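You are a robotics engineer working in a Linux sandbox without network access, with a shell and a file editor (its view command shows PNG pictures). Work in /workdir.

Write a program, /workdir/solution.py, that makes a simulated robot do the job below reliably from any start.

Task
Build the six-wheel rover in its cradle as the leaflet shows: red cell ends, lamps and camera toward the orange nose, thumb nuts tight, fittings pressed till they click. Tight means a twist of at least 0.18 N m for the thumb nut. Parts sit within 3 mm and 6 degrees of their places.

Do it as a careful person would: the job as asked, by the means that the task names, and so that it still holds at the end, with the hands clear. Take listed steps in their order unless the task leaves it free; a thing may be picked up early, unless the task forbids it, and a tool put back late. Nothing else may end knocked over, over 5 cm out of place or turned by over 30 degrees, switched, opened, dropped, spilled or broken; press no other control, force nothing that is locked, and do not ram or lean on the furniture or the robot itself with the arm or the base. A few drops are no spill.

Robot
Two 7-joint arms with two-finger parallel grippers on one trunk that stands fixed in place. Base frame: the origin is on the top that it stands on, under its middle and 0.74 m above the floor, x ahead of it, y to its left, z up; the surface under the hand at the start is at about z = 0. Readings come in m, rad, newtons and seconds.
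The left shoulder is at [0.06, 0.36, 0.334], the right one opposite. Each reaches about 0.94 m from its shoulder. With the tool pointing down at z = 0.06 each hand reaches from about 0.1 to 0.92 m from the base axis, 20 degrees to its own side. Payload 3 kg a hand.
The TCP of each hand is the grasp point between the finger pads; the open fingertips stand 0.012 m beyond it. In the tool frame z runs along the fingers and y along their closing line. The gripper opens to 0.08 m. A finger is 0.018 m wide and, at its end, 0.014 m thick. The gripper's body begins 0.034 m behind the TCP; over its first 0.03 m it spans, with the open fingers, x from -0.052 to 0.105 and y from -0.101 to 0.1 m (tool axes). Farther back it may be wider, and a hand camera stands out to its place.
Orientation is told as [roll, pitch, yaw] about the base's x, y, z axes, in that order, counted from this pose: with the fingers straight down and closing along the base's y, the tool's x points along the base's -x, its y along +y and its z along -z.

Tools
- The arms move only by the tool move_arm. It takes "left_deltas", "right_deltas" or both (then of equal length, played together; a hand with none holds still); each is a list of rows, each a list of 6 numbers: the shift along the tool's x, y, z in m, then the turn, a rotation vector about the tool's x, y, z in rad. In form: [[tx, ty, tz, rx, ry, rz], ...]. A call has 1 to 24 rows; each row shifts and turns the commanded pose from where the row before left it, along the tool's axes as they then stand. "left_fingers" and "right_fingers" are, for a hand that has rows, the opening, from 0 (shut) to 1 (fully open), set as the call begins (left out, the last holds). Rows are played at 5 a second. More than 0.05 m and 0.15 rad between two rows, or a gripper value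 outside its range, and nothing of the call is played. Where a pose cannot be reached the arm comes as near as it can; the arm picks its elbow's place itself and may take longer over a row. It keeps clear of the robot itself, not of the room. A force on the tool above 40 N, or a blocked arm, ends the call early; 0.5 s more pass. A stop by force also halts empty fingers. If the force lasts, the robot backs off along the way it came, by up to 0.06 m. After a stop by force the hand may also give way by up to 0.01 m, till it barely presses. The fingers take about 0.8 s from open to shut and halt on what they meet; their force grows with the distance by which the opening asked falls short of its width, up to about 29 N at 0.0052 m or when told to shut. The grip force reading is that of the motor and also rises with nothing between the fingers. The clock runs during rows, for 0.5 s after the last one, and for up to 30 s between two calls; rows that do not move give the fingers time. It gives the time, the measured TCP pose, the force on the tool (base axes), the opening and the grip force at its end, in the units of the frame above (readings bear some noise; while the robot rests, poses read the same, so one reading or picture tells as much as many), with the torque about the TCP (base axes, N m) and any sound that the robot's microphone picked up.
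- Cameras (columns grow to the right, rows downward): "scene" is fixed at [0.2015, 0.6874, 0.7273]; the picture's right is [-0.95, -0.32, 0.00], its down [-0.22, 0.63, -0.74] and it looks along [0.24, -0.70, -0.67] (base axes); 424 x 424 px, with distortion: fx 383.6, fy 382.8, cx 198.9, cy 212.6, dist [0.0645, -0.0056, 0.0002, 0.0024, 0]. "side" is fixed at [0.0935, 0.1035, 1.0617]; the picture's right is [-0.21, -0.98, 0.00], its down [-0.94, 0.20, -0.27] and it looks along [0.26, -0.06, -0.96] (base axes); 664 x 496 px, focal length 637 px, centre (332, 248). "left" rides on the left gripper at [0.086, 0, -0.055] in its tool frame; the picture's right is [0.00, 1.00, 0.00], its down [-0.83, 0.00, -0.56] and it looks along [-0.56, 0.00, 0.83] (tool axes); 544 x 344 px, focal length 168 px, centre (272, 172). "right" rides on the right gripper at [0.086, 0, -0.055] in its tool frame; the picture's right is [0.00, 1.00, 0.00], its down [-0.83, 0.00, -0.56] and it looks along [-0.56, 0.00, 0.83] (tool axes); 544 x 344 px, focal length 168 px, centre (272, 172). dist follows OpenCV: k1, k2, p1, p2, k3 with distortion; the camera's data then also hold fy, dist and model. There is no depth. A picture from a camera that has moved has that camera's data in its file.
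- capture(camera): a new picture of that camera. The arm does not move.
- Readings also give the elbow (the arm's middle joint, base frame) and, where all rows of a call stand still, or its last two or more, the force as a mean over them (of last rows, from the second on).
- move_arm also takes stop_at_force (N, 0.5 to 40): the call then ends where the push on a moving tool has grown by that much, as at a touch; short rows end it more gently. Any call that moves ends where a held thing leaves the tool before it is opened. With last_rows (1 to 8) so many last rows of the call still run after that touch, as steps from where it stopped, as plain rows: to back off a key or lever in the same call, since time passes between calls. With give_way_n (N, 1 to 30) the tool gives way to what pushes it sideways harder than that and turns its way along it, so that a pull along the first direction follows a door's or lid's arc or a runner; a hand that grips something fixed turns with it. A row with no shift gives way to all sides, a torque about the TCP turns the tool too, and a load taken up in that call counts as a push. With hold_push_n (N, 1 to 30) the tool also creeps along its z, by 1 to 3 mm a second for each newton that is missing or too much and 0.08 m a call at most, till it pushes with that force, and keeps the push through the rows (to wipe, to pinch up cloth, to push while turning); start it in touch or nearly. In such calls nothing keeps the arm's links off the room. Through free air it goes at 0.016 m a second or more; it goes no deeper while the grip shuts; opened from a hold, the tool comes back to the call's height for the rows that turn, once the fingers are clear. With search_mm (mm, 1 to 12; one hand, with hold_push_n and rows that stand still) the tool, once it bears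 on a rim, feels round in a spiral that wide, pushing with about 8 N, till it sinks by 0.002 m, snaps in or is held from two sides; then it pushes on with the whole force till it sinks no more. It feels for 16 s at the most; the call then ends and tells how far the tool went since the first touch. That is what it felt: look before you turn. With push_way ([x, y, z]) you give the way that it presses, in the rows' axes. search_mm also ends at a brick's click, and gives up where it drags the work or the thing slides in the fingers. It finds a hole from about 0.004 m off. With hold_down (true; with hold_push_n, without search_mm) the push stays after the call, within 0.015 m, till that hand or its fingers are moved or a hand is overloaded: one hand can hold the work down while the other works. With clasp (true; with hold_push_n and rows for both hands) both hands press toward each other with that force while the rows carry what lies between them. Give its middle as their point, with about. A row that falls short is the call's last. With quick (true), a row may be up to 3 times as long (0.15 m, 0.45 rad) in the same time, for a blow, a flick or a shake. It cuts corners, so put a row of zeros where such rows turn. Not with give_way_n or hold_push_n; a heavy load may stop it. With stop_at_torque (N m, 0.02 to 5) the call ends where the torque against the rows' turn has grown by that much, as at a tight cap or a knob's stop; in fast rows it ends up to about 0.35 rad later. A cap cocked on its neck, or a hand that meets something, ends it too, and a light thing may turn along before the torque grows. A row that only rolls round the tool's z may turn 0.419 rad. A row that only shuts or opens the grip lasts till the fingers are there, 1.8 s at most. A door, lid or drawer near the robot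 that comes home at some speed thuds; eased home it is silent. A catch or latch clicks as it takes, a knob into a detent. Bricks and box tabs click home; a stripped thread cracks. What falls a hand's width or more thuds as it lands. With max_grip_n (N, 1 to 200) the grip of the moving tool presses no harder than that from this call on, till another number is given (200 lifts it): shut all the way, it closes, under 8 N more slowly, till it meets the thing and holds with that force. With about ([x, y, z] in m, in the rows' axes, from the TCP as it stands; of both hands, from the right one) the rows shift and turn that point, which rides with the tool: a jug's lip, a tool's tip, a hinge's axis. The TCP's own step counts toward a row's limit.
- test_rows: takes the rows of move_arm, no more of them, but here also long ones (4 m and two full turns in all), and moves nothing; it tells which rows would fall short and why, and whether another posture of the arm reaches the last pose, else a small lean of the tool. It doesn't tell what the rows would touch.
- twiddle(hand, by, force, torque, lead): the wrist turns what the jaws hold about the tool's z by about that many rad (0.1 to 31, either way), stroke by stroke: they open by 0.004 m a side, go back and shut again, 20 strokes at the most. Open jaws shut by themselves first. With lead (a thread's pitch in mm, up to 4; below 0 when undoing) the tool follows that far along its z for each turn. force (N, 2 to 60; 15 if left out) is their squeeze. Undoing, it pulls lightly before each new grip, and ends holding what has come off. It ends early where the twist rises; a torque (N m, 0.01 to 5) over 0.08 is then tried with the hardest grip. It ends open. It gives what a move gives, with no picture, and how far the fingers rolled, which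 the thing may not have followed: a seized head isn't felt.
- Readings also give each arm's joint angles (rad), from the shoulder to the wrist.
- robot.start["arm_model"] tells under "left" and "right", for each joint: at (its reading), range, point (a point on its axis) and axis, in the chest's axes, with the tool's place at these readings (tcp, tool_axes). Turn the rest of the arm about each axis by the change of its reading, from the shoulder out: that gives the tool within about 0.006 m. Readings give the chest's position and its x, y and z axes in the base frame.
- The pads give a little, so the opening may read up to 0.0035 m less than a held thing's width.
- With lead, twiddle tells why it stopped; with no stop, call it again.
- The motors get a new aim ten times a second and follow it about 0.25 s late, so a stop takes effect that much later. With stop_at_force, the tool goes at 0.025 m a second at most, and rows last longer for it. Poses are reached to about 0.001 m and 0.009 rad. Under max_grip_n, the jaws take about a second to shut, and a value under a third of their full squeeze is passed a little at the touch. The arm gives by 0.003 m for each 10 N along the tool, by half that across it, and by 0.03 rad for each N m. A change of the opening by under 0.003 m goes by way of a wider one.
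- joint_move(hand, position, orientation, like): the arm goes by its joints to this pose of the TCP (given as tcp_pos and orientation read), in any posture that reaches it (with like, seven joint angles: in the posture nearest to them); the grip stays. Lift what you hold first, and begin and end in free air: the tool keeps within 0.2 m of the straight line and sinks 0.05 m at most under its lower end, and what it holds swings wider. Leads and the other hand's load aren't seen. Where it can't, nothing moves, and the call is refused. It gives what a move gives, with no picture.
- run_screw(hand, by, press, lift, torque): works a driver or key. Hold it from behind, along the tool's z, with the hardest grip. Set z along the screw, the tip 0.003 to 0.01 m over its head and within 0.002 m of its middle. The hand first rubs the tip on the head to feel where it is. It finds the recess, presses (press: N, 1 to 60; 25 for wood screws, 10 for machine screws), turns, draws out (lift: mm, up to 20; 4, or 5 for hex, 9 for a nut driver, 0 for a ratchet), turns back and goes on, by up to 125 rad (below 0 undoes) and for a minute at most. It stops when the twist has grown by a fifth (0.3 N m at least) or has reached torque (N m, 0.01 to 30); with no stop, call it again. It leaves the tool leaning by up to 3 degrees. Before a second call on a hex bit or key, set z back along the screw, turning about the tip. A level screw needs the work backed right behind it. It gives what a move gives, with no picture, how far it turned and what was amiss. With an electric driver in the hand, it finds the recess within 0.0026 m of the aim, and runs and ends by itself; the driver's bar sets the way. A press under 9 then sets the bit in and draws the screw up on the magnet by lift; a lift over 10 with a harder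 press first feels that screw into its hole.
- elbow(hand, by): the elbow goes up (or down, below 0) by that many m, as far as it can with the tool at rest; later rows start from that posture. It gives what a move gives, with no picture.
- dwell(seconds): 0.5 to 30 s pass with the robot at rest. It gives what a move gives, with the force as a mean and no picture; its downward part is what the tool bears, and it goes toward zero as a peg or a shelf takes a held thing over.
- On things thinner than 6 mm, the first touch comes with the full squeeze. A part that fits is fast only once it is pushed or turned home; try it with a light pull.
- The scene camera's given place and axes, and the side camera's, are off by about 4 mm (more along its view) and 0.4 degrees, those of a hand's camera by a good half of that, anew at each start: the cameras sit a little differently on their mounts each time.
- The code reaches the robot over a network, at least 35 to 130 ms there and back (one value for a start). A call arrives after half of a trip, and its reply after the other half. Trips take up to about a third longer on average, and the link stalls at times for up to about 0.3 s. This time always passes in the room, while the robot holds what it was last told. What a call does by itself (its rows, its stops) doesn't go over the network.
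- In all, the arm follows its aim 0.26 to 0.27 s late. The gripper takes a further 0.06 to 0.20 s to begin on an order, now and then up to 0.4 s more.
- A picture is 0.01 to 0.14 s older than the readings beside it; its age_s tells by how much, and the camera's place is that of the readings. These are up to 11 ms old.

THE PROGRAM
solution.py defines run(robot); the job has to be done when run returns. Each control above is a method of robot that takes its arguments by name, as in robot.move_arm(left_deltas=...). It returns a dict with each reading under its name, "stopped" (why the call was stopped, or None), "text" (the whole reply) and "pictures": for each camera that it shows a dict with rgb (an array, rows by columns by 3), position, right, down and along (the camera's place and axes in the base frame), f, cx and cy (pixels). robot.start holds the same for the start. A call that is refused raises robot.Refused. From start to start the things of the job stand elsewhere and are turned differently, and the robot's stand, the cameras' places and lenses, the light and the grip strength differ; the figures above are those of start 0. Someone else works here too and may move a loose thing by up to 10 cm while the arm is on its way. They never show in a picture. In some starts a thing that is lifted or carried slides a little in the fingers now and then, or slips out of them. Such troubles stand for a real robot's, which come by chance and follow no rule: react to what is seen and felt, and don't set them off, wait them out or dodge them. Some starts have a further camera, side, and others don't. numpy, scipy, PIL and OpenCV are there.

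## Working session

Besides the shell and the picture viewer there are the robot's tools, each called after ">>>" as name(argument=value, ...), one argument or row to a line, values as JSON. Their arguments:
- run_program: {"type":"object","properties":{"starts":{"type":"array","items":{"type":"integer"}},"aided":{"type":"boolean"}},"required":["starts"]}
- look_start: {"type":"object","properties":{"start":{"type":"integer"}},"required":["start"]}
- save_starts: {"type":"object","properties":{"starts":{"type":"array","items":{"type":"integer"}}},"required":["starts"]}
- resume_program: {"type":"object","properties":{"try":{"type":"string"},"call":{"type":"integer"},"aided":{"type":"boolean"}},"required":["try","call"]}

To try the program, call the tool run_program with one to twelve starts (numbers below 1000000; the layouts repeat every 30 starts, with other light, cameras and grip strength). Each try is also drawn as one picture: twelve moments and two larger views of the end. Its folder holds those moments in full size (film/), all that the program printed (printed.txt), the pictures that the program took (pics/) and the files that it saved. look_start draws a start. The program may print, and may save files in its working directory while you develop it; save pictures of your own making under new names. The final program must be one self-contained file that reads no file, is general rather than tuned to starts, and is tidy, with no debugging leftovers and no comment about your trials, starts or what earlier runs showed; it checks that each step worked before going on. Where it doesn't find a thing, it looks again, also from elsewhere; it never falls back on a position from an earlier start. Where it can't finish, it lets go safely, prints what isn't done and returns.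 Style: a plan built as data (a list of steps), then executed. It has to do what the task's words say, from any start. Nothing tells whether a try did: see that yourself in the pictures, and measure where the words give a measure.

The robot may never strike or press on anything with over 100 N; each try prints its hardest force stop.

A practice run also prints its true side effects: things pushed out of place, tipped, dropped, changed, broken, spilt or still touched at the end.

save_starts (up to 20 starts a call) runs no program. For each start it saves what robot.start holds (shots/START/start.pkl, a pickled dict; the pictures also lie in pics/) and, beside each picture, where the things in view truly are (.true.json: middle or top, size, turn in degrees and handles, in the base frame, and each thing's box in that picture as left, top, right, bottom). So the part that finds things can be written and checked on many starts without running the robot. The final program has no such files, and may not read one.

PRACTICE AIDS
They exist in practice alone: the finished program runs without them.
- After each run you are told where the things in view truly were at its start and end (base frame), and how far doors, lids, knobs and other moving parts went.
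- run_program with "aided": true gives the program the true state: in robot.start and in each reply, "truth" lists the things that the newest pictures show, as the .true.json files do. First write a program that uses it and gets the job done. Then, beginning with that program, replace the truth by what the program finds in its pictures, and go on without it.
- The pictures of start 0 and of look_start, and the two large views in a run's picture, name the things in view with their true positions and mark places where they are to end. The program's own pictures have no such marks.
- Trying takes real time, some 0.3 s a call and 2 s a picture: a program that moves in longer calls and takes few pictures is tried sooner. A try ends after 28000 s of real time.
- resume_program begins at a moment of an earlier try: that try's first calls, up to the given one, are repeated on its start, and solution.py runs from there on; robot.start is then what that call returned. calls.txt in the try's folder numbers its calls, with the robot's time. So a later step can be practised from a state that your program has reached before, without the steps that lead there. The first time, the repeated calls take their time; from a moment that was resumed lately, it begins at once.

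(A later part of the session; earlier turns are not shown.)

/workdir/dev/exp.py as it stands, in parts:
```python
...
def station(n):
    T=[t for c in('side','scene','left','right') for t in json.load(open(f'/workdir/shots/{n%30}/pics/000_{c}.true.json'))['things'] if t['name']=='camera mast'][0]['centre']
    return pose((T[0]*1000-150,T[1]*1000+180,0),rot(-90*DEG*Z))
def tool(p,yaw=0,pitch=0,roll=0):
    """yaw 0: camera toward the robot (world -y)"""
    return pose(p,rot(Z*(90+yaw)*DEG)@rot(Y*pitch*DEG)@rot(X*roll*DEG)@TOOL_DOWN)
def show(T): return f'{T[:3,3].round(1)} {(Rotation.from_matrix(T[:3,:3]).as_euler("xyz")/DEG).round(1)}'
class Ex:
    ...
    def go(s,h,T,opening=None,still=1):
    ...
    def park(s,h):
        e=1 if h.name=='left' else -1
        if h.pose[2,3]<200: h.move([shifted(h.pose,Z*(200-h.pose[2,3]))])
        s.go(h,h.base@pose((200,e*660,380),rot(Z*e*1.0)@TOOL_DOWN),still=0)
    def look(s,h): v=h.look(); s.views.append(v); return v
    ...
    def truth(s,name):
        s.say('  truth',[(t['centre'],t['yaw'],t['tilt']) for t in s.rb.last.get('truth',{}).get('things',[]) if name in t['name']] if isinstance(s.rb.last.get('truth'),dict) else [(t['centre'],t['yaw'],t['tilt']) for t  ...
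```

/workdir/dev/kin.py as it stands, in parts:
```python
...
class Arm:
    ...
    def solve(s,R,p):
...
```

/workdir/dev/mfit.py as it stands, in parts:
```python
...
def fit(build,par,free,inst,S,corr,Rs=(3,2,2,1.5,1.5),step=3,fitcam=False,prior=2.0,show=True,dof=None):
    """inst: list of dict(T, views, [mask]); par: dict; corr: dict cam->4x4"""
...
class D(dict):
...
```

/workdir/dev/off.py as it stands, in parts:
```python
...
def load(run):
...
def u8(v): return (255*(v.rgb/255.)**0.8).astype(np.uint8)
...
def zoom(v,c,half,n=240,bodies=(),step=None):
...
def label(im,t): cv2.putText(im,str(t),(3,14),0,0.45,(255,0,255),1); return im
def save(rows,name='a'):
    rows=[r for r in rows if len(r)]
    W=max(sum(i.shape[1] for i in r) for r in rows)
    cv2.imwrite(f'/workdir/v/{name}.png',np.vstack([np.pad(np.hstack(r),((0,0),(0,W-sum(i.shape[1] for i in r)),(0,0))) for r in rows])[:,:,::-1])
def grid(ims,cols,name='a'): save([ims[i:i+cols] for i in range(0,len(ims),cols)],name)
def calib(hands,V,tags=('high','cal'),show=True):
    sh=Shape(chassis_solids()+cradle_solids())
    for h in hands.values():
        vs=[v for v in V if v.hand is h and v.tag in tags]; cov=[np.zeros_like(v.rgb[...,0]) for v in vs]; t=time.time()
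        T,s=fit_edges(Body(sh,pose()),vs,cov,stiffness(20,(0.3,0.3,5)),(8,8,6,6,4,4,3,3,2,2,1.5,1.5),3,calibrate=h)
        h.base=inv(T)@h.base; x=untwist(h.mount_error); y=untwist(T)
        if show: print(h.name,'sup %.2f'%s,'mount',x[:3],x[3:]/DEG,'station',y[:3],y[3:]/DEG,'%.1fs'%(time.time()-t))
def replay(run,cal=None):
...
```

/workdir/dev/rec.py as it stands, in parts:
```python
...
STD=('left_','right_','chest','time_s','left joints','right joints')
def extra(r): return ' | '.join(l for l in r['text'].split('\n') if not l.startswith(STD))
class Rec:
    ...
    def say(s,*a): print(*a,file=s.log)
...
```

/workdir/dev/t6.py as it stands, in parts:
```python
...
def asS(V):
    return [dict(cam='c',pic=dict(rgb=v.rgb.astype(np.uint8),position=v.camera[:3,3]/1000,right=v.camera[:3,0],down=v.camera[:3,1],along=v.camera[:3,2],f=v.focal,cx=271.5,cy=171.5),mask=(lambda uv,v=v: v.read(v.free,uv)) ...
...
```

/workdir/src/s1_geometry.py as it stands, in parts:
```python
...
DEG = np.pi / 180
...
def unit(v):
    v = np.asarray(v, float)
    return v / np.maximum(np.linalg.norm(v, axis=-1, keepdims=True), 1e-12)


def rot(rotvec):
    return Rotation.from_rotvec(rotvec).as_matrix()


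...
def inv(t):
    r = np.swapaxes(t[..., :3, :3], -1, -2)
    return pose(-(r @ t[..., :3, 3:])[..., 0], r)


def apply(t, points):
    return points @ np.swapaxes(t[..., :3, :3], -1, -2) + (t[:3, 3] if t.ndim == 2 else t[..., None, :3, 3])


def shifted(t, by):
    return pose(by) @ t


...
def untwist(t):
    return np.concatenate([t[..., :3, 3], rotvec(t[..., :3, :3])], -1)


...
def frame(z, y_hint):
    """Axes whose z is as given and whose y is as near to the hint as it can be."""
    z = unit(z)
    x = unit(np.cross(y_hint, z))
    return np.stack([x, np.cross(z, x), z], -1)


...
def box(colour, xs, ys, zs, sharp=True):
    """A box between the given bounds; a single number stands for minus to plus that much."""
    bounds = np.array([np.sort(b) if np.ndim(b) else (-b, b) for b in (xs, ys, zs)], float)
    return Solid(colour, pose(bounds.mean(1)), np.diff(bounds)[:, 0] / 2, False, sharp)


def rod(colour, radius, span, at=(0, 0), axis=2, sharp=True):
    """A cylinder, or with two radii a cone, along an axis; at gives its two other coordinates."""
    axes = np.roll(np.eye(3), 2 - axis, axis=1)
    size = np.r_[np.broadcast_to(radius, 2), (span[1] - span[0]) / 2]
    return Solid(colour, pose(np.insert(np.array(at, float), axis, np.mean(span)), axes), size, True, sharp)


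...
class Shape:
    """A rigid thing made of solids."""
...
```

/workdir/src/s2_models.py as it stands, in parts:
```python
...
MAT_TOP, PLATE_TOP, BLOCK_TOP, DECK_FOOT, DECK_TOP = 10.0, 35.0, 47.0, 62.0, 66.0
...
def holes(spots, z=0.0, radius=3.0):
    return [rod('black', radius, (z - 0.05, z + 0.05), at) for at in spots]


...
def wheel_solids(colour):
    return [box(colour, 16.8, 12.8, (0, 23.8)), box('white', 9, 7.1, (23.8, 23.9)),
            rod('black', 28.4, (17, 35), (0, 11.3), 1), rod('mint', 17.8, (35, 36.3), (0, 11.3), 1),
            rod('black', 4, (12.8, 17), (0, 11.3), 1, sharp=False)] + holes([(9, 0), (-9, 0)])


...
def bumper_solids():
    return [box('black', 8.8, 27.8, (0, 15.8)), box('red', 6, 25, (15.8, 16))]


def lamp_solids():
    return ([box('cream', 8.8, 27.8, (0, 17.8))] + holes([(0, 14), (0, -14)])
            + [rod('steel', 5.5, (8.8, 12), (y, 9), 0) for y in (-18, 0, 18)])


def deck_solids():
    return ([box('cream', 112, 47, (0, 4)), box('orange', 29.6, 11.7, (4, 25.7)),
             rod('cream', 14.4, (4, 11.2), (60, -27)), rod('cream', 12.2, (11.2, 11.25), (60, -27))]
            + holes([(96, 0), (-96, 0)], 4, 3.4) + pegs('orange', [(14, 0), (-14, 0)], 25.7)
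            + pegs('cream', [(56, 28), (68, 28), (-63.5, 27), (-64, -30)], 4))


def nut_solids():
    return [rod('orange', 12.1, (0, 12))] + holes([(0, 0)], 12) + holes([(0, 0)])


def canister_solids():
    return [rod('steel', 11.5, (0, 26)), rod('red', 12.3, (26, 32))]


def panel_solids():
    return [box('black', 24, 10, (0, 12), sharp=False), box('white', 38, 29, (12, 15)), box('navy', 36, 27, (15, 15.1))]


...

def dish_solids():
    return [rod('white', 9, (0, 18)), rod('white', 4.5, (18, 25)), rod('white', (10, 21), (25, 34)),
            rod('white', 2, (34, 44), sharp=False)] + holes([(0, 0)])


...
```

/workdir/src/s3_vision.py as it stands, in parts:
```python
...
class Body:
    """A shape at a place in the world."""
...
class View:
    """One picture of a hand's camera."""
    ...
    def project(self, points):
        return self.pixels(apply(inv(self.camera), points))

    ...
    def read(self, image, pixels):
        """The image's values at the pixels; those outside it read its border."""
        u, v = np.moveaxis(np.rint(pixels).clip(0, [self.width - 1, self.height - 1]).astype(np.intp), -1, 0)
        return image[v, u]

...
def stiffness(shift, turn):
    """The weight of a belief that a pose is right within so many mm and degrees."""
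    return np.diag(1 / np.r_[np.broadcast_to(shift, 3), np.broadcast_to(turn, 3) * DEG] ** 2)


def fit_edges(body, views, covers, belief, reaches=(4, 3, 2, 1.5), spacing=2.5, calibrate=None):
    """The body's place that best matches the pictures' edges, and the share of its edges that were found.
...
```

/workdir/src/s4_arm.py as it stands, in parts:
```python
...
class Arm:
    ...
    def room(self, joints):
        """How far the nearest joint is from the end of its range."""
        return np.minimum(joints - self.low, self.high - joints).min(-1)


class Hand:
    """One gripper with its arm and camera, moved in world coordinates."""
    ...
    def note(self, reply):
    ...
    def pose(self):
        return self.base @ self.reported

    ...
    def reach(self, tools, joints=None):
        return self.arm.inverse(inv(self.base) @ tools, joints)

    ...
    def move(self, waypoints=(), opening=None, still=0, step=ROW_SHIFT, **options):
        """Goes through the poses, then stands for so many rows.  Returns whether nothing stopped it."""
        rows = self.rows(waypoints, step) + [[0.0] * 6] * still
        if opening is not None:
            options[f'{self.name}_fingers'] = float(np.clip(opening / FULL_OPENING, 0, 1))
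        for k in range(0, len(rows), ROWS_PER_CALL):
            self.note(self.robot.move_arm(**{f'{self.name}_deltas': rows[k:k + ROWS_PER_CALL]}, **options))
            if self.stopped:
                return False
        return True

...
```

View /workdir/v/a.png

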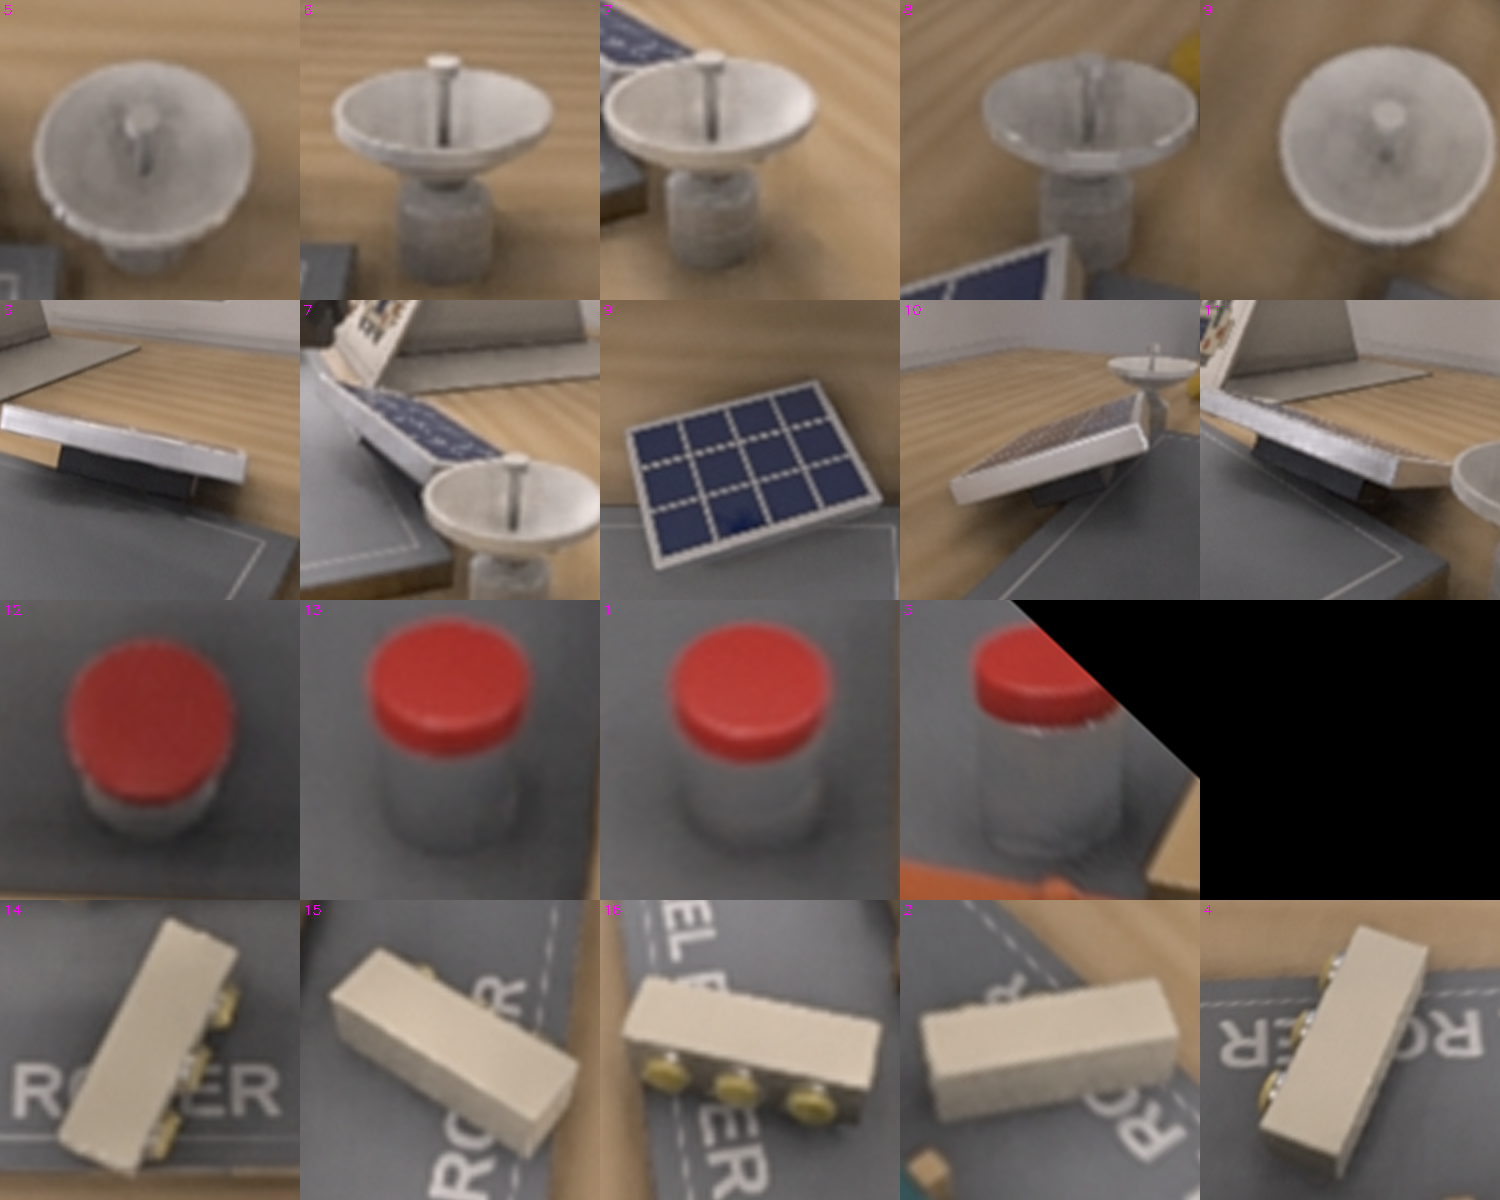

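```bash
cd /workdir/dev; cat > t9.py <<'E'
from t6 import *
from scipy.optimize import least_squares
hands,V=replay('010'); S=asS(V); corr={'c':pose()}
def unz(i,c,half,px,n=300):
    C=V[i].camera; c=np.array(c,float); d=unit(c-C[:3,3]); Dd=np.linalg.norm(c-C[:3,3]); up=Z if abs(d[2])<0.97 else Y
    r=unit(np.cross(d,up)); dn=np.cross(d,r); g=(np.array(px)-(n-1)/2)/(n/2)*half
    return C[:3,3],unit(c+g[0]*r+g[1]*dn-C[:3,3])
def tri(c,half,obs):
    L=[unz(i,c,half,p) for i,p in obs.items()]; A=sum(np.eye(3)-np.outer(d,d) for o,d in L); b=sum((np.eye(3)-np.outer(d,d))@o for o,d in L); return np.linalg.solve(A,b)
top=tri((398,212,22),32,{5:(142,120),6:(143,62),7:(110,57),9:(187,116)}); print('feed',top)
rim=tri((398,212,22),32,{5:(143,152),6:(143,112),7:(110,103),9:(187,143)}); print('rim',rim)
c1=tri((318,215,15),55,{9:(58,265),6:(2,105)}); c2=tri((318,215,15),55,{9:(281,198),6:(243,150),11:(197,155)}); c3=tri((318,215,15),55,{9:(28,131),10:(52,180)}); print(c1,c2,c3)
def dish(p): p=D(p); return [rod('white',p.r,(0,p.h)),rod('a',p.r2,(p.h,p.h2)),rod('white',(p.r3,p.r35),(p.h2,p.h25)),rod('white',(p.r35,p.r4),(p.h25,p.h3)),rod('white',p.r4,(p.h3,p.h4)),rod('b',p.r5,(p.h4,p.h5)),rod('c',p.r6,(p.h5,p.h6))]
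def panel(p): p=D(p); return [box('black',p.bx,p.by,(0,p.bh)),box('white',p.x,p.y,(p.bh,p.h)),box('navy',p.nx,p.ny,(p.h,p.h+.05))]
def can(p): p=D(p); return [rod('steel',p.r,(0,p.h)),rod('red',p.r2,(p.h,p.h2))]
def lamp(p): p=D(p); return [box('cream',p.x,p.y,(0,p.h))]+[s for y in(-p.ly,0,p.ly) for s in (rod('steel',p.r,(p.x,p.l),(y,p.lz),0),rod('yellow',p.r2,(p.l,p.l2),(y,p.lz),0))]
flat=[.01,.01,100,1e7,1e7,10]; rnd=[.01,.01,100,1e7,1e7,1e7]
ex=unit(c2-c1); ez=unit(np.cross(ex,c3-c1)); Tp=pose((c2+c3)/2,np.c_[ex,np.cross(ez,ex),ez])@pose((0,0,-18))
J=[(dish,dict(r=9,h=18,r2=4.5,h2=24,r3=6,r35=15,h25=27,r4=21,h3=31,h4=33,r5=1.3,h5=top[2]-2,r6=3,h6=top[2]+.5),pose((rim[0],rim[1],-0.5)),(5,6,7,8,9),rnd,30),
 (panel,dict(bx=22,by=11,bh=11,x=38,y=29,h=18,nx=36,ny=27),Tp,(5,6,7,9,10,11),None,55),
 (can,dict(r=11.5,h=26,r2=12.4,h2=33),pose((209,14,10)),(12,13,1,3),rnd,25),
 (lamp,dict(x=9,y=28,h=18,ly=18,lz=9,r=4.5,l=11.5,r2=5,l2=13.5),pose((54,-98,10),rot(-25*DEG*Z)),(14,15,16,2,4),flat,35)]
rows=[]
for b,par,T,vs,st,half in J:
    inst=[dict(T=T,views=vs,**({'stiff':st} if st else {}))]
    mfit.fit(b,par,[],inst,S,corr,Rs=(5,4,3,2),show=False,step=1.5)
    mfit.fit(b,par,list(par),inst,S,corr,Rs=(4,3,3,2,2,1.5,1.5),step=1.5)
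    B=Body(Shape(b(par)),inst[0]['T']); rows.append([zoom(V[i],apply(B.place,B.shape.centres.mean(0)*[0,0,0.8]),half,280,[B]) for i in vs[:5]])
save(rows)
E
export OMP_NUM_THREADS=1 OPENBLAS_NUM_THREADS=1; python3 t9.py
```

```text
feed [396.8  203.75  44.35]
rim [396.72 203.38  34.27]
[290.04 174.33  39.81] [360.26 195.41  31.86] [273.99 221.26  19.25]
rms 0.20 n 743 good 0.84
r=9.81 h=19.49(±0.3) r2=4.50(±2.0) h2=24.00(±2.0) r3=6.00(±2.0) r35=15.99(±0.7) h25=26.09(±0.6) r4=21.18 h3=33.27 h4=33.05(±0.4) r5=1.63 h5=42.27(±0.2) r6=2.87 h6=42.32(±0.2)
  T [396.7 203.4   2.5] [ 0.04 -0.02 -0.  ]
rms 0.21 n 1957 good 0.80
bx=22.61 by=11.43(±0.2) bh=10.49 x=37.45 y=26.73 h=17.42 nx=34.80 ny=26.76
  T [317.5 200.6   8.8] [-22.65   7.18  16.73]
rms 0.19 n 349 good 0.83
r=11.59 h=26.10(±0.2) r2=12.32 h2=32.54(±0.2)
  T [208.8  14.1   9.9] [ 0.01 -0.01 -0.  ]
rms 0.18 n 952 good 0.88
x=8.84 y=27.82 h=17.04 ly=17.04 lz=9.44(±0.2) r=2.71(±0.2) l=11.18 r2=4.69 l2=12.88
  T [ 54.2 -97.9  10.5] [  0.02  -0.04 -25.38]
```

View /workdir/v/a.png

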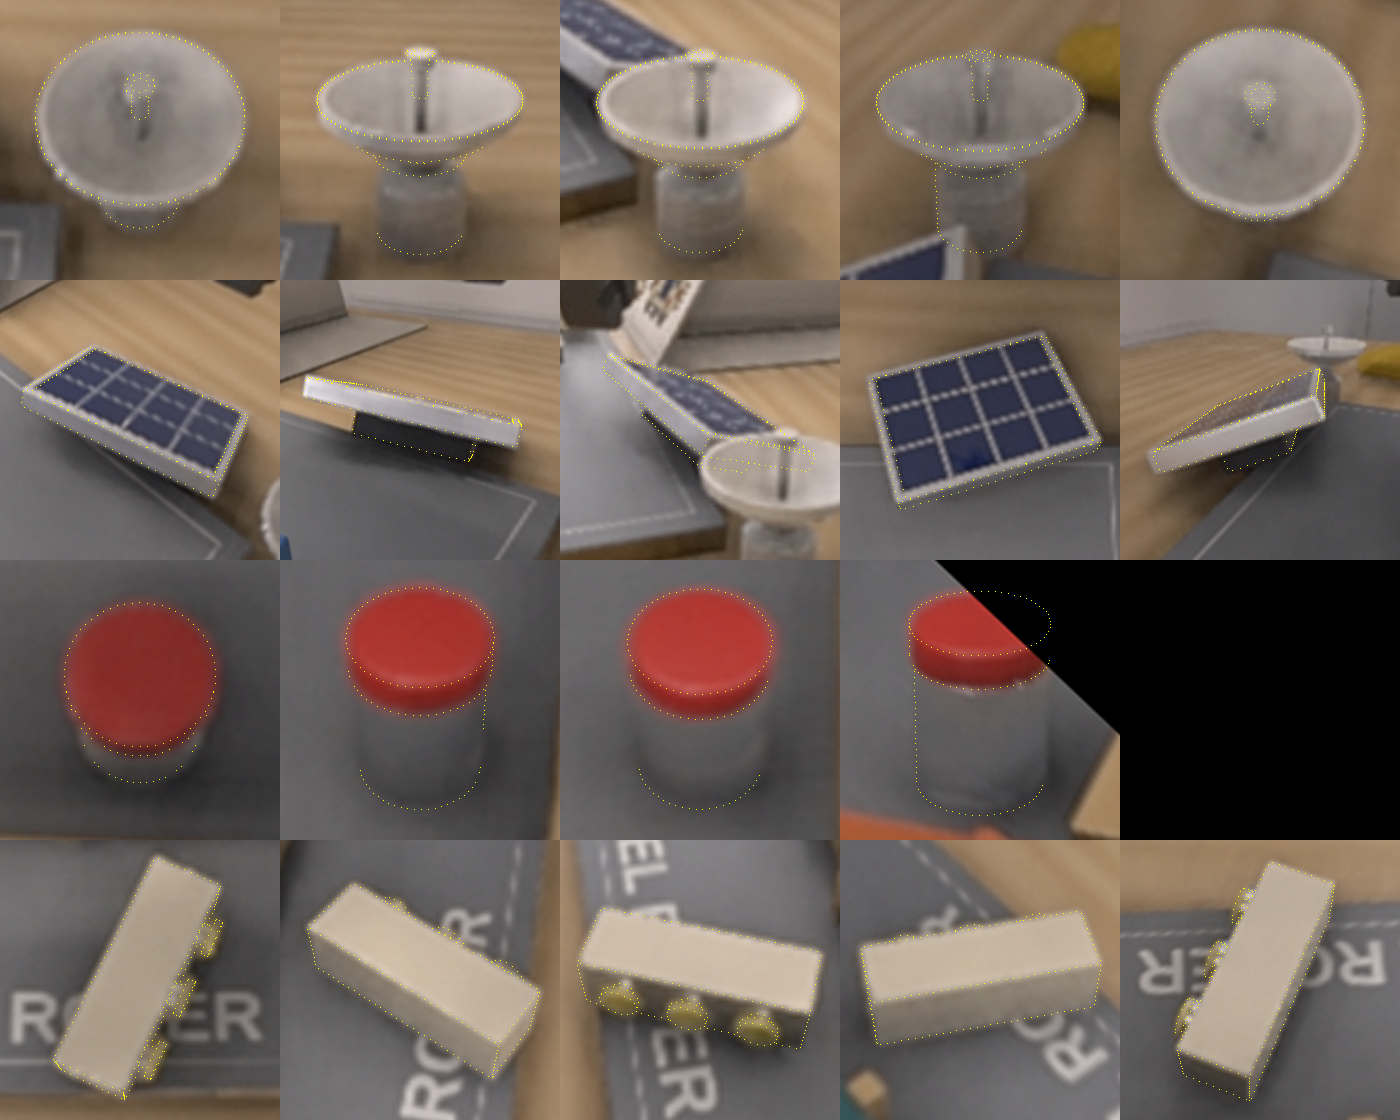

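```bash
cd /workdir; python3 - <<'E'
import re
s=open('src/s2_models.py').read()
def sub(name,body):
    global s
    a=s.index(f'def {name}('); b=s.index('\n\n\n',a); s=s[:a]+body.rstrip()+s[b:]
sub('lamp_solids','''def lamp_solids():
    return ([box('cream', 8.85, 27.85, (0, 17.7))] + holes([(0, 14), (0, -14)])
            + [s for y in (-17, 0, 17) for s in (rod('steel', 3.5, (8.85, 11.2), (y, 9.7), 0, sharp=False),
                                                 rod('yellow', 4.7, (11.2, 12.9), (y, 9.7), 0))])''')
sub('canister_solids','''def canister_solids():
    return [rod('steel', 11.6, (0, 26)), rod('red', 12.3, (26, 32.5))]''')
sub('panel_solids','''def panel_solids():
    return [box('black', 22.7, 11.5, (0, 10.5)), box('white', 37.6, 27.7, (10.5, 17.5)), box('navy', 35, 25.2, (17.5, 17.6))]''')
sub('dish_solids','''def dish_solids():
    return [rod('white', 9.8, (0, 20)), rod('white', 4.5, (20, 25), sharp=False),
            rod('white', (9, 21), (25, 33), sharp=False), rod('white', 21.2, (33, 35.3)),
            rod('white', 1.5, (35.3, 43), sharp=False), rod('white', 3, (43, 45), sharp=False)] + holes([(0, 0)])''')
open('src/s2_models.py','w').write(s)
E
cat >> dev/exp.py <<'E'
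    def pick(x,h,name,shape,T,g,w,belief=None):
        G=T@g; x.go(h,shifted(G,Z*120),80,2); vs=[x.look(h)]; h.move([shifted(G,Z*50)],still=2); vs.append(x.look(h))
        T=x.fit(shape,T,vs,belief,name=name); G=T@g
        h.move([shifted(G,Z*25)],min(80,w+10),still=1); h.move([G],stop_at_force=8); x.say('  at grasp',untwist(inv(G)@h.pose).round(3))
        h.move(opening=0,still=1); held=inv(h.pose)@T; x.look(h)
        h.move([shifted(h.pose,Z*110)],still=2); v=x.look(h)
        held=inv(v.tool)@x.fit(shape,v.tool@held,[v],stiffness(0.7,2),name='held',reaches=(4,3,2,1.5)); return held
    def insert(x,h,name,shape,held,seat,w,err=(0,0,0),up=14,forces=(3,6,10,15,20),push=20,search=None,release=True):
        G=shifted(seat,err)@inv(held); x.go(h,shifted(G,Z*80)); h.move([shifted(G,Z*(up+14))],still=2); x.look(h)
        h.move([shifted(G,Z*up)],still=1); x.say('  hover',show(h.pose@held)); x.look(h)
        for f in forces:
            h.move([shifted(G,-Z*8)],stop_at_force=f,step=4); x.say('  part',show(inv(seat)@h.pose@held))
            if 'heard' in h.text: break
        if push: h.move(still=5,hold_push_n=push,push_way=(-h.pose[2,:3]).tolist(),**({'search_mm':search} if search else {})); x.say('  part',show(inv(seat)@h.pose@held),'tq',h.torque); x.look(h)
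        if not release: return
        h.move(opening=min(80,w+8),still=3); h.move([shifted(h.pose,Z*50)],still=2); v=x.look(h); x.truth(name)
        x.fit(shape,seat,[v],stiffness(1,3),name='seated'); h.move([shifted(h.pose,Z*60)])
    def press(x,h,p,yaw=0,forces=(3,8,15,25)):
        G=tool(np.array(p)+12*Z,yaw); x.go(h,shifted(G,Z*60),0); h.move([shifted(G,Z*16)],still=1)
        for f in forces:
            h.move([shifted(G,-Z*8)],stop_at_force=f,step=4); x.say('  tip',h.pose[:3,3]-G[:3,3])
            if 'heard' in h.text: break
        h.move([shifted(G,Z*90)])
    def P(x,c,yaw,off): return inv(station(x.n))@pose(c,rot(Z*yaw*DEG))@pose(-np.array(off))
def grasp(p,y,tilt=0): return pose(p,frame(-Z,y)@rot(Y*tilt*DEG))
def best(h,T,g):
    c=np.array([g,g@pose(r=rot(Z*np.pi))]); o=[h.reach(t@c) for t in T]; return c[np.argmax(np.min([h.arm.room(q)*k for q,k in o],0))]
E
sed -i 's/stopped in row/ST row/' dev/rec.py; sed -i "s/if not l.startswith(STD))/if not l.startswith(STD)).replace('the force on the tool changed by as much as was asked; the commanded pose now lies on the row\\\\'s line, as far along as the tool got','force')/" dev/rec.py; grep -n "def extra" dev/rec.py
cat > solution.py <<'E'
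import sys; sys.path.insert(0,'/workdir/dev')
from exp import *
def run(robot):
    x=Ex(robot,'/workdir/runs/010_start11'); L,R=x.H['left'],x.H['right']; P=x.P
    x.press(L,(-170,30,10),forces=(3,)); x.press(L,(-35,-36,35),forces=(3,)); x.press(L,(-100,-170,0),forces=(3,))
    bumper=Shape(bumper_solids()); T=P((418,214,18),-3,(0,0,8)); seat=pose((-128,0,BLOCK_TOP)); g=best(L,[T,seat],grasp((0,0,16),X))
    held=x.pick(L,'bumper',bumper,T,g,18); x.insert(L,'bumper',bumper,held,seat,18)
    x.park(L); print('calls',x.rb.n)
    wheel=Shape(wheel_solids('blue'))
    T=P((425,-300,39),107+180,(0,11.5,11.3)); seat=pose((0,36,PLATE_TOP)); g=best(R,[T,seat],grasp((0,0,20),X))
    held=x.pick(R,'wheel',wheel,T,g,34); x.insert(R,'blue',wheel,held,seat,34)
    T=P((259,-142,39),-150+180,(0,11.5,11.3)); seat=pose((70,36,PLATE_TOP)); g=best(R,[T,seat],grasp((0,26,39),Y))
    held=x.pick(R,'wheel',wheel,T,g,19); x.insert(R,'blue',wheel,held,seat,19,forces=(3,6),push=0); x.press(R,(70,34,59),yaw=90)
    print('calls',x.rb.n)
    lamp=Shape(lamp_solids()); T=pose((54.2,-97.9,10),rot(-25.4*DEG*Z)); seat=pose((128,0,BLOCK_TOP)); g=best(R,[T,seat],grasp((0,0,17),Y))
    held=x.pick(R,'lamp',lamp,T,g,56); x.insert(R,'lamp',lamp,held,seat,56,err=(2,2,0),forces=(4,),search=5)
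    print('calls',x.rb.n)
    deck=Shape(deck_solids()); T=P((482,14,18),-85,(0,0,0)); seat=pose((0,0,DECK_FOOT)); g=best(R,[T,seat],grasp((0,0,21),Y))
    held=x.pick(R,'deck',deck,T,g,24); x.insert(R,'deck',deck,held,seat,24,up=22,forces=(3,6),push=10)
    x.park(R); print('calls',x.rb.n)
    nut=Shape(nut_solids()); T=P((464,372,17),-13,(0,0,7)); seat=pose((-96,0,DECK_TOP)); g=grasp((0,0,14),-Y)
    T=pose(T[:3,3],rot(90*DEG*Z)); g=best(L,[T,seat],grasp((0,0,14),Y))
    held=x.pick(L,'nut',nut,T,g,25,stiffness(5,(3,3,0.01))); x.insert(L,'nut',nut,held,seat,25,up=18,forces=(3,),push=5,release=False)
    print('calls',x.rb.n)
    for k in range(3):
        L.note(x.rb.twiddle(hand='left',by=15,torque=0.25,lead=1.5,force=15)); x.say(x.rb.last['text']); x.look(L); x.truth('nut')
E
```

```text
4:def extra(r): return ' | '.join(l for l in r['text'].split('\n') if not l.startswith(STD)).replace('the force on the tool changed by as much as was asked; the commanded pose now lies on the row\'s line, as far along as the tool got','force')
```

>>> resume_program(
  try="010_start11",
  call=103,
  aided=true,
)

```text
start 11: the program crashed; ended at 171 s after 8 calls; force stops 0; side effects: none; picture: runs/011_start11/film.png
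truly, at the start (base frame, m): rover deck middle [0.482, 0.014, 0.036], turned -85.0 degrees; sample canister middle [0.364, -0.159, 0.027], turned -131.0 degrees; green cell middle [0.509, 0.178, 0.019], turned 23.0 degrees; green cell middle [0.588, 0.371, 0.009], turned 144.0 degrees; yellow wheel unit middle [0.313, 0.253, 0.039], turned -90.0 degrees; yellow wheel unit middle [0.258, 0.376, 0.039], turned -103.0 degrees; yellow wheel unit middle [0.233, 0.276, 0.039], turned 49.0 degrees; blue wheel unit middle [0.259, -0.296, 0.039], turned 148.0 degrees; blue wheel unit middle [0.259, -0.142, 0.039], turned -150.0 degrees; blue wheel unit middle [0.425, -0.3, 0.039], turned 107.0 degrees; headlamp bar middle [0.252, -0.004, 0.019], turned -115.0 degrees; rear bumper middle [0.418, 0.214, 0.018], turned -3.0 degrees; thumb nut middle [0.464, 0.372, 0.017], turned -13.0 degrees; thumb nut middle [0.351, 0.399, 0.017], turned -7.0 degrees; camera mast middle [0.5, -0.13, 0.055], turned -90.0 degrees; rover camera middle [0.445, -0.204, 0.021], turned -157.0 degrees
truly, at the end (base frame, m): rover deck middle [0.482, 0.014, 0.036], turned -85.0 degrees; sample canister middle [0.364, -0.159, 0.027], turned -131.0 degrees; green cell middle [0.35, 0.09, 0.049], turned -90.0 degrees; green cell middle [0.35, 0.01, 0.049], turned -90.0 degrees; yellow wheel unit middle [0.313, 0.253, 0.039], turned -90.0 degrees; yellow wheel unit middle [0.258, 0.376, 0.039], turned -103.0 degrees; yellow wheel unit middle [0.233, 0.276, 0.039], turned 49.0 degrees; blue wheel unit middle [0.259, -0.296, 0.039], turned 148.0 degrees; blue wheel unit middle [0.259, -0.142, 0.039], turned -150.0 degrees; blue wheel unit middle [0.425, -0.3, 0.039], turned 107.0 degrees; headlamp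 bar middle [0.252, -0.004, 0.019], turned -115.0 degrees; rear bumper middle [0.491, 0.187, 0.018], turned 4.0 degrees; thumb nut middle [0.464, 0.372, 0.017], turned -13.0 degrees; thumb nut middle [0.351, 0.399, 0.017], turned -7.0 degrees; camera mast middle [0.5, -0.13, 0.055], turned -89.0 degrees; rover camera middle [0.445, -0.204, 0.021], turned -157.0 degrees
Traceback (most recent call last):
  File "solution.py", line 5, in run
    x.press(L,(-170,30,10),forces=(3,)); x.press(L,(-35,-36,35),forces=(3,)); x.press(L,(-100,-170,0),forces=(3,))
                                                                              ~~~~~~~^^^^^^^^^^^^^^^^^^^^^^^^^^^^^
  File "/workdir/dev/exp.py", line 71, in press
    G=tool(np.array(p)+12*Z,yaw); x.go(h,shifted(G,Z*60),0); h.move([shifted(G,Z*16)],still=1)
                                  ~~~~^^^^^^^^^^^^^^^^^^^^^
  File "/workdir/dev/exp.py", line 25, in go
    q,ok=h.reach(T[None]); assert ok[0],'no ik'
                                  ~~^^^
AssertionError: no ik
```

```bash
cd /workdir; cut -c1-420 runs/011_start11/log.txt | grep -v ' pic ' | sed 's/move_arm //' | grep -v -E '^#[0-9]+ t=[0-9.]+ (left|right)=[0-9]+ (f=[0-9.]+ )?-> .*op [0-9.]+ $' | grep -v -E '^(left_|right_|chest|time_s)' | head -150
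```

```text
  go err [0.53 0.  ] dq [-0.37  0.    0.35 -0.   -0.09  0.    0.07]
#3 t=164.6 left=7 stop_at_force=3 -> [378.8, 219.5, 27.5] F [-0.2, 1.4, 2.4] op 0.0 stopped in row 5 (left hand): force
  tip [ 0.14 -0.47  6.03]
  go err [1.06 0.01] dq [-0.71  0.    0.71 -0.   -0.    0.   -0.  ]
#7 t=170.0 left=7 stop_at_force=3 -> [312.8, 85.1, 48.2] F [-1.1, -0.1, 0.4] op 0.0 stopped in row 6 (left hand): force
  tip [-0.47 -0.51  1.68]
```

```bash
cd /workdir/dev; cat > t10.py <<'E'
from off import *
rows=[]
for r in (11,20,9,22,27,14):
    n,hands,V=load(f'008_start{r}'); calib(hands,V,show=False); row=[]
    for i in (1,11):
        v=V[i]; res=1/6
        for ys in (np.arange(-62,-34,res),np.arange(34,62,res)):
            Ys,Zs=np.meshgrid(ys,np.arange(18,-14,-res)); P=apply(v.tool,np.stack([np.full_like(Ys,9),Ys,Zs],-1))
            uv=v.project(P)[0].astype(np.float32); im=cv2.remap(u8(v),uv[...,0],uv[...,1],cv2.INTER_CUBIC)
            for y in (-40,40,-54.5,54.5):
                u=int(round((y-ys[0])/res)); 
                if 0<=u<im.shape[1]: im[::4,u]=(255,255,0)
            for z in (12,-5): im[int(round((18-z)/res)),::4]=(255,255,0)
            row.append(label(im,f'{r}{v.hand.name[0]}'))
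    rows.append(row)
save([rows[i]+rows[i+1] for i in (0,2,4)])
E
export OMP_NUM_THREADS=1 OPENBLAS_NUM_THREADS=1; python3 t10.py
```

```text
(no output)
```

View /workdir/v/a.png

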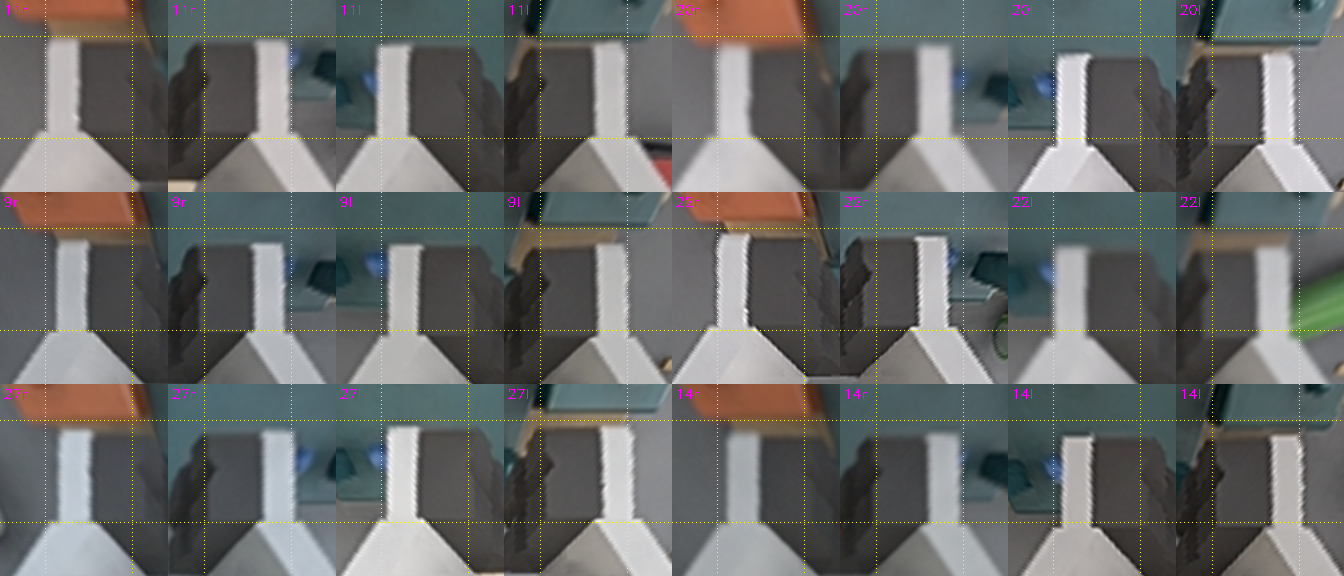

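```bash
cd /workdir/dev; cat > t11.py <<'E'
from t6 import *
from s4_arm import Hand
V=[]
for n in range(30):
    class Rb: start=pickle.load(open(f'/workdir/shots/{n}/start.pkl','rb'))
    for h in('left','right'):
        H_=Hand(Rb,h); v=View(H_,Rb.start['pictures'][h]); H_.base=inv(H_.reported); v.free[:]=True; V.append(v)
S=asS(V); corr={'c':pose()}
M=np.array([untwist(inv(V[0].hand.mount)@v.hand.mount) for v in V]); print('mount',V[0].hand.mount.round(3),M.mean(0),M.std(0)*[1,1,1,57,57,57],np.std([v.opening for v in V]),np.mean([v.opening for v in V]),{v.focal for v in V})
def fing(p): p=D(p); return [s for e in BOTH for s in (box('white',p.x,(e*(40+p.y1),e*(40+p.y2)),(p.z0,p.z1)),box('black',p.x,(e*(40+p.y0),e*(40+p.y1)),(p.z0,p.z1),sharp=False),box('white',p.x,(e*(40+p.y1-1),e*(40+p.y2+2)),(p.z0-8,p.z0),sharp=False))]
par=dict(x=8.7,y0=1,y1=8.5,y2=13.5,z0=-5,z1=11.5); sh=Shape(fing(par))
X_=[]
for v in V:
    cov=[np.zeros_like(v.rgb[...,0])]; best=[]
    for d in itertools.product((-3,0,3),repeat=2):
        best.append(fit_edges(Body(sh,pose((0,d[0],d[1]))),[v],cov,stiffness(4,0.02),(4,3,3,2,1.5,1.5),1.5))
    T,s=max(best,key=lambda b:b[1]); X_.append(np.r_[T[:3,3],s])
X_=np.array(X_); print(X_.mean(0),np.median(X_,0),X_.std(0),X_[:,3].min())
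inst=[dict(T=pose(x[:3]),views=[i],stiff=[.01,.01,.01,1e8,1e8,1e8]) for i,x in enumerate(X_)]
import io,contextlib
with contextlib.redirect_stdout(io.StringIO()) as f: mfit.fit(fing,par,['y1','z1'],inst,S,corr,Rs=(2,1.5,1.5),step=1)
print(f.getvalue().split('\n')[:2]); print(np.mean([I['T'][:3,3] for I in inst],0))
grid([zoom(V[i],np.array([0,e*47,2.]),18,200,[Body(Shape(fing(par)),inst[i]['T'])],1.5) for i in range(0,60,5) for e in BOTH],8)
E
export OMP_NUM_THREADS=1 OPENBLAS_NUM_THREADS=1; python3 t11.py
```

```text
mount [[  0.    -0.83  -0.56  86.3 ]
 [  1.     0.     0.    -1.2 ]
 [ -0.    -0.56   0.83 -53.5 ]
 [  0.     0.     0.     1.  ]] [ 1.16  0.46  0.88 -0.   -0.    0.  ] [0.78 0.84 0.86 0.06 0.04 0.05] 0.1641391685938076 79.985 {167.6}
[ 0.04  0.1  -0.35  0.82] [ 0.08 -0.05 -0.42  0.83] [1.25 2.16 2.42 0.08] 0.5961714041020189
['rms 0.17 n 4485 good 0.83', 'y1=8.69 z1=11.55(±1.1)']
[-0.13  0.1  -0.26]
```

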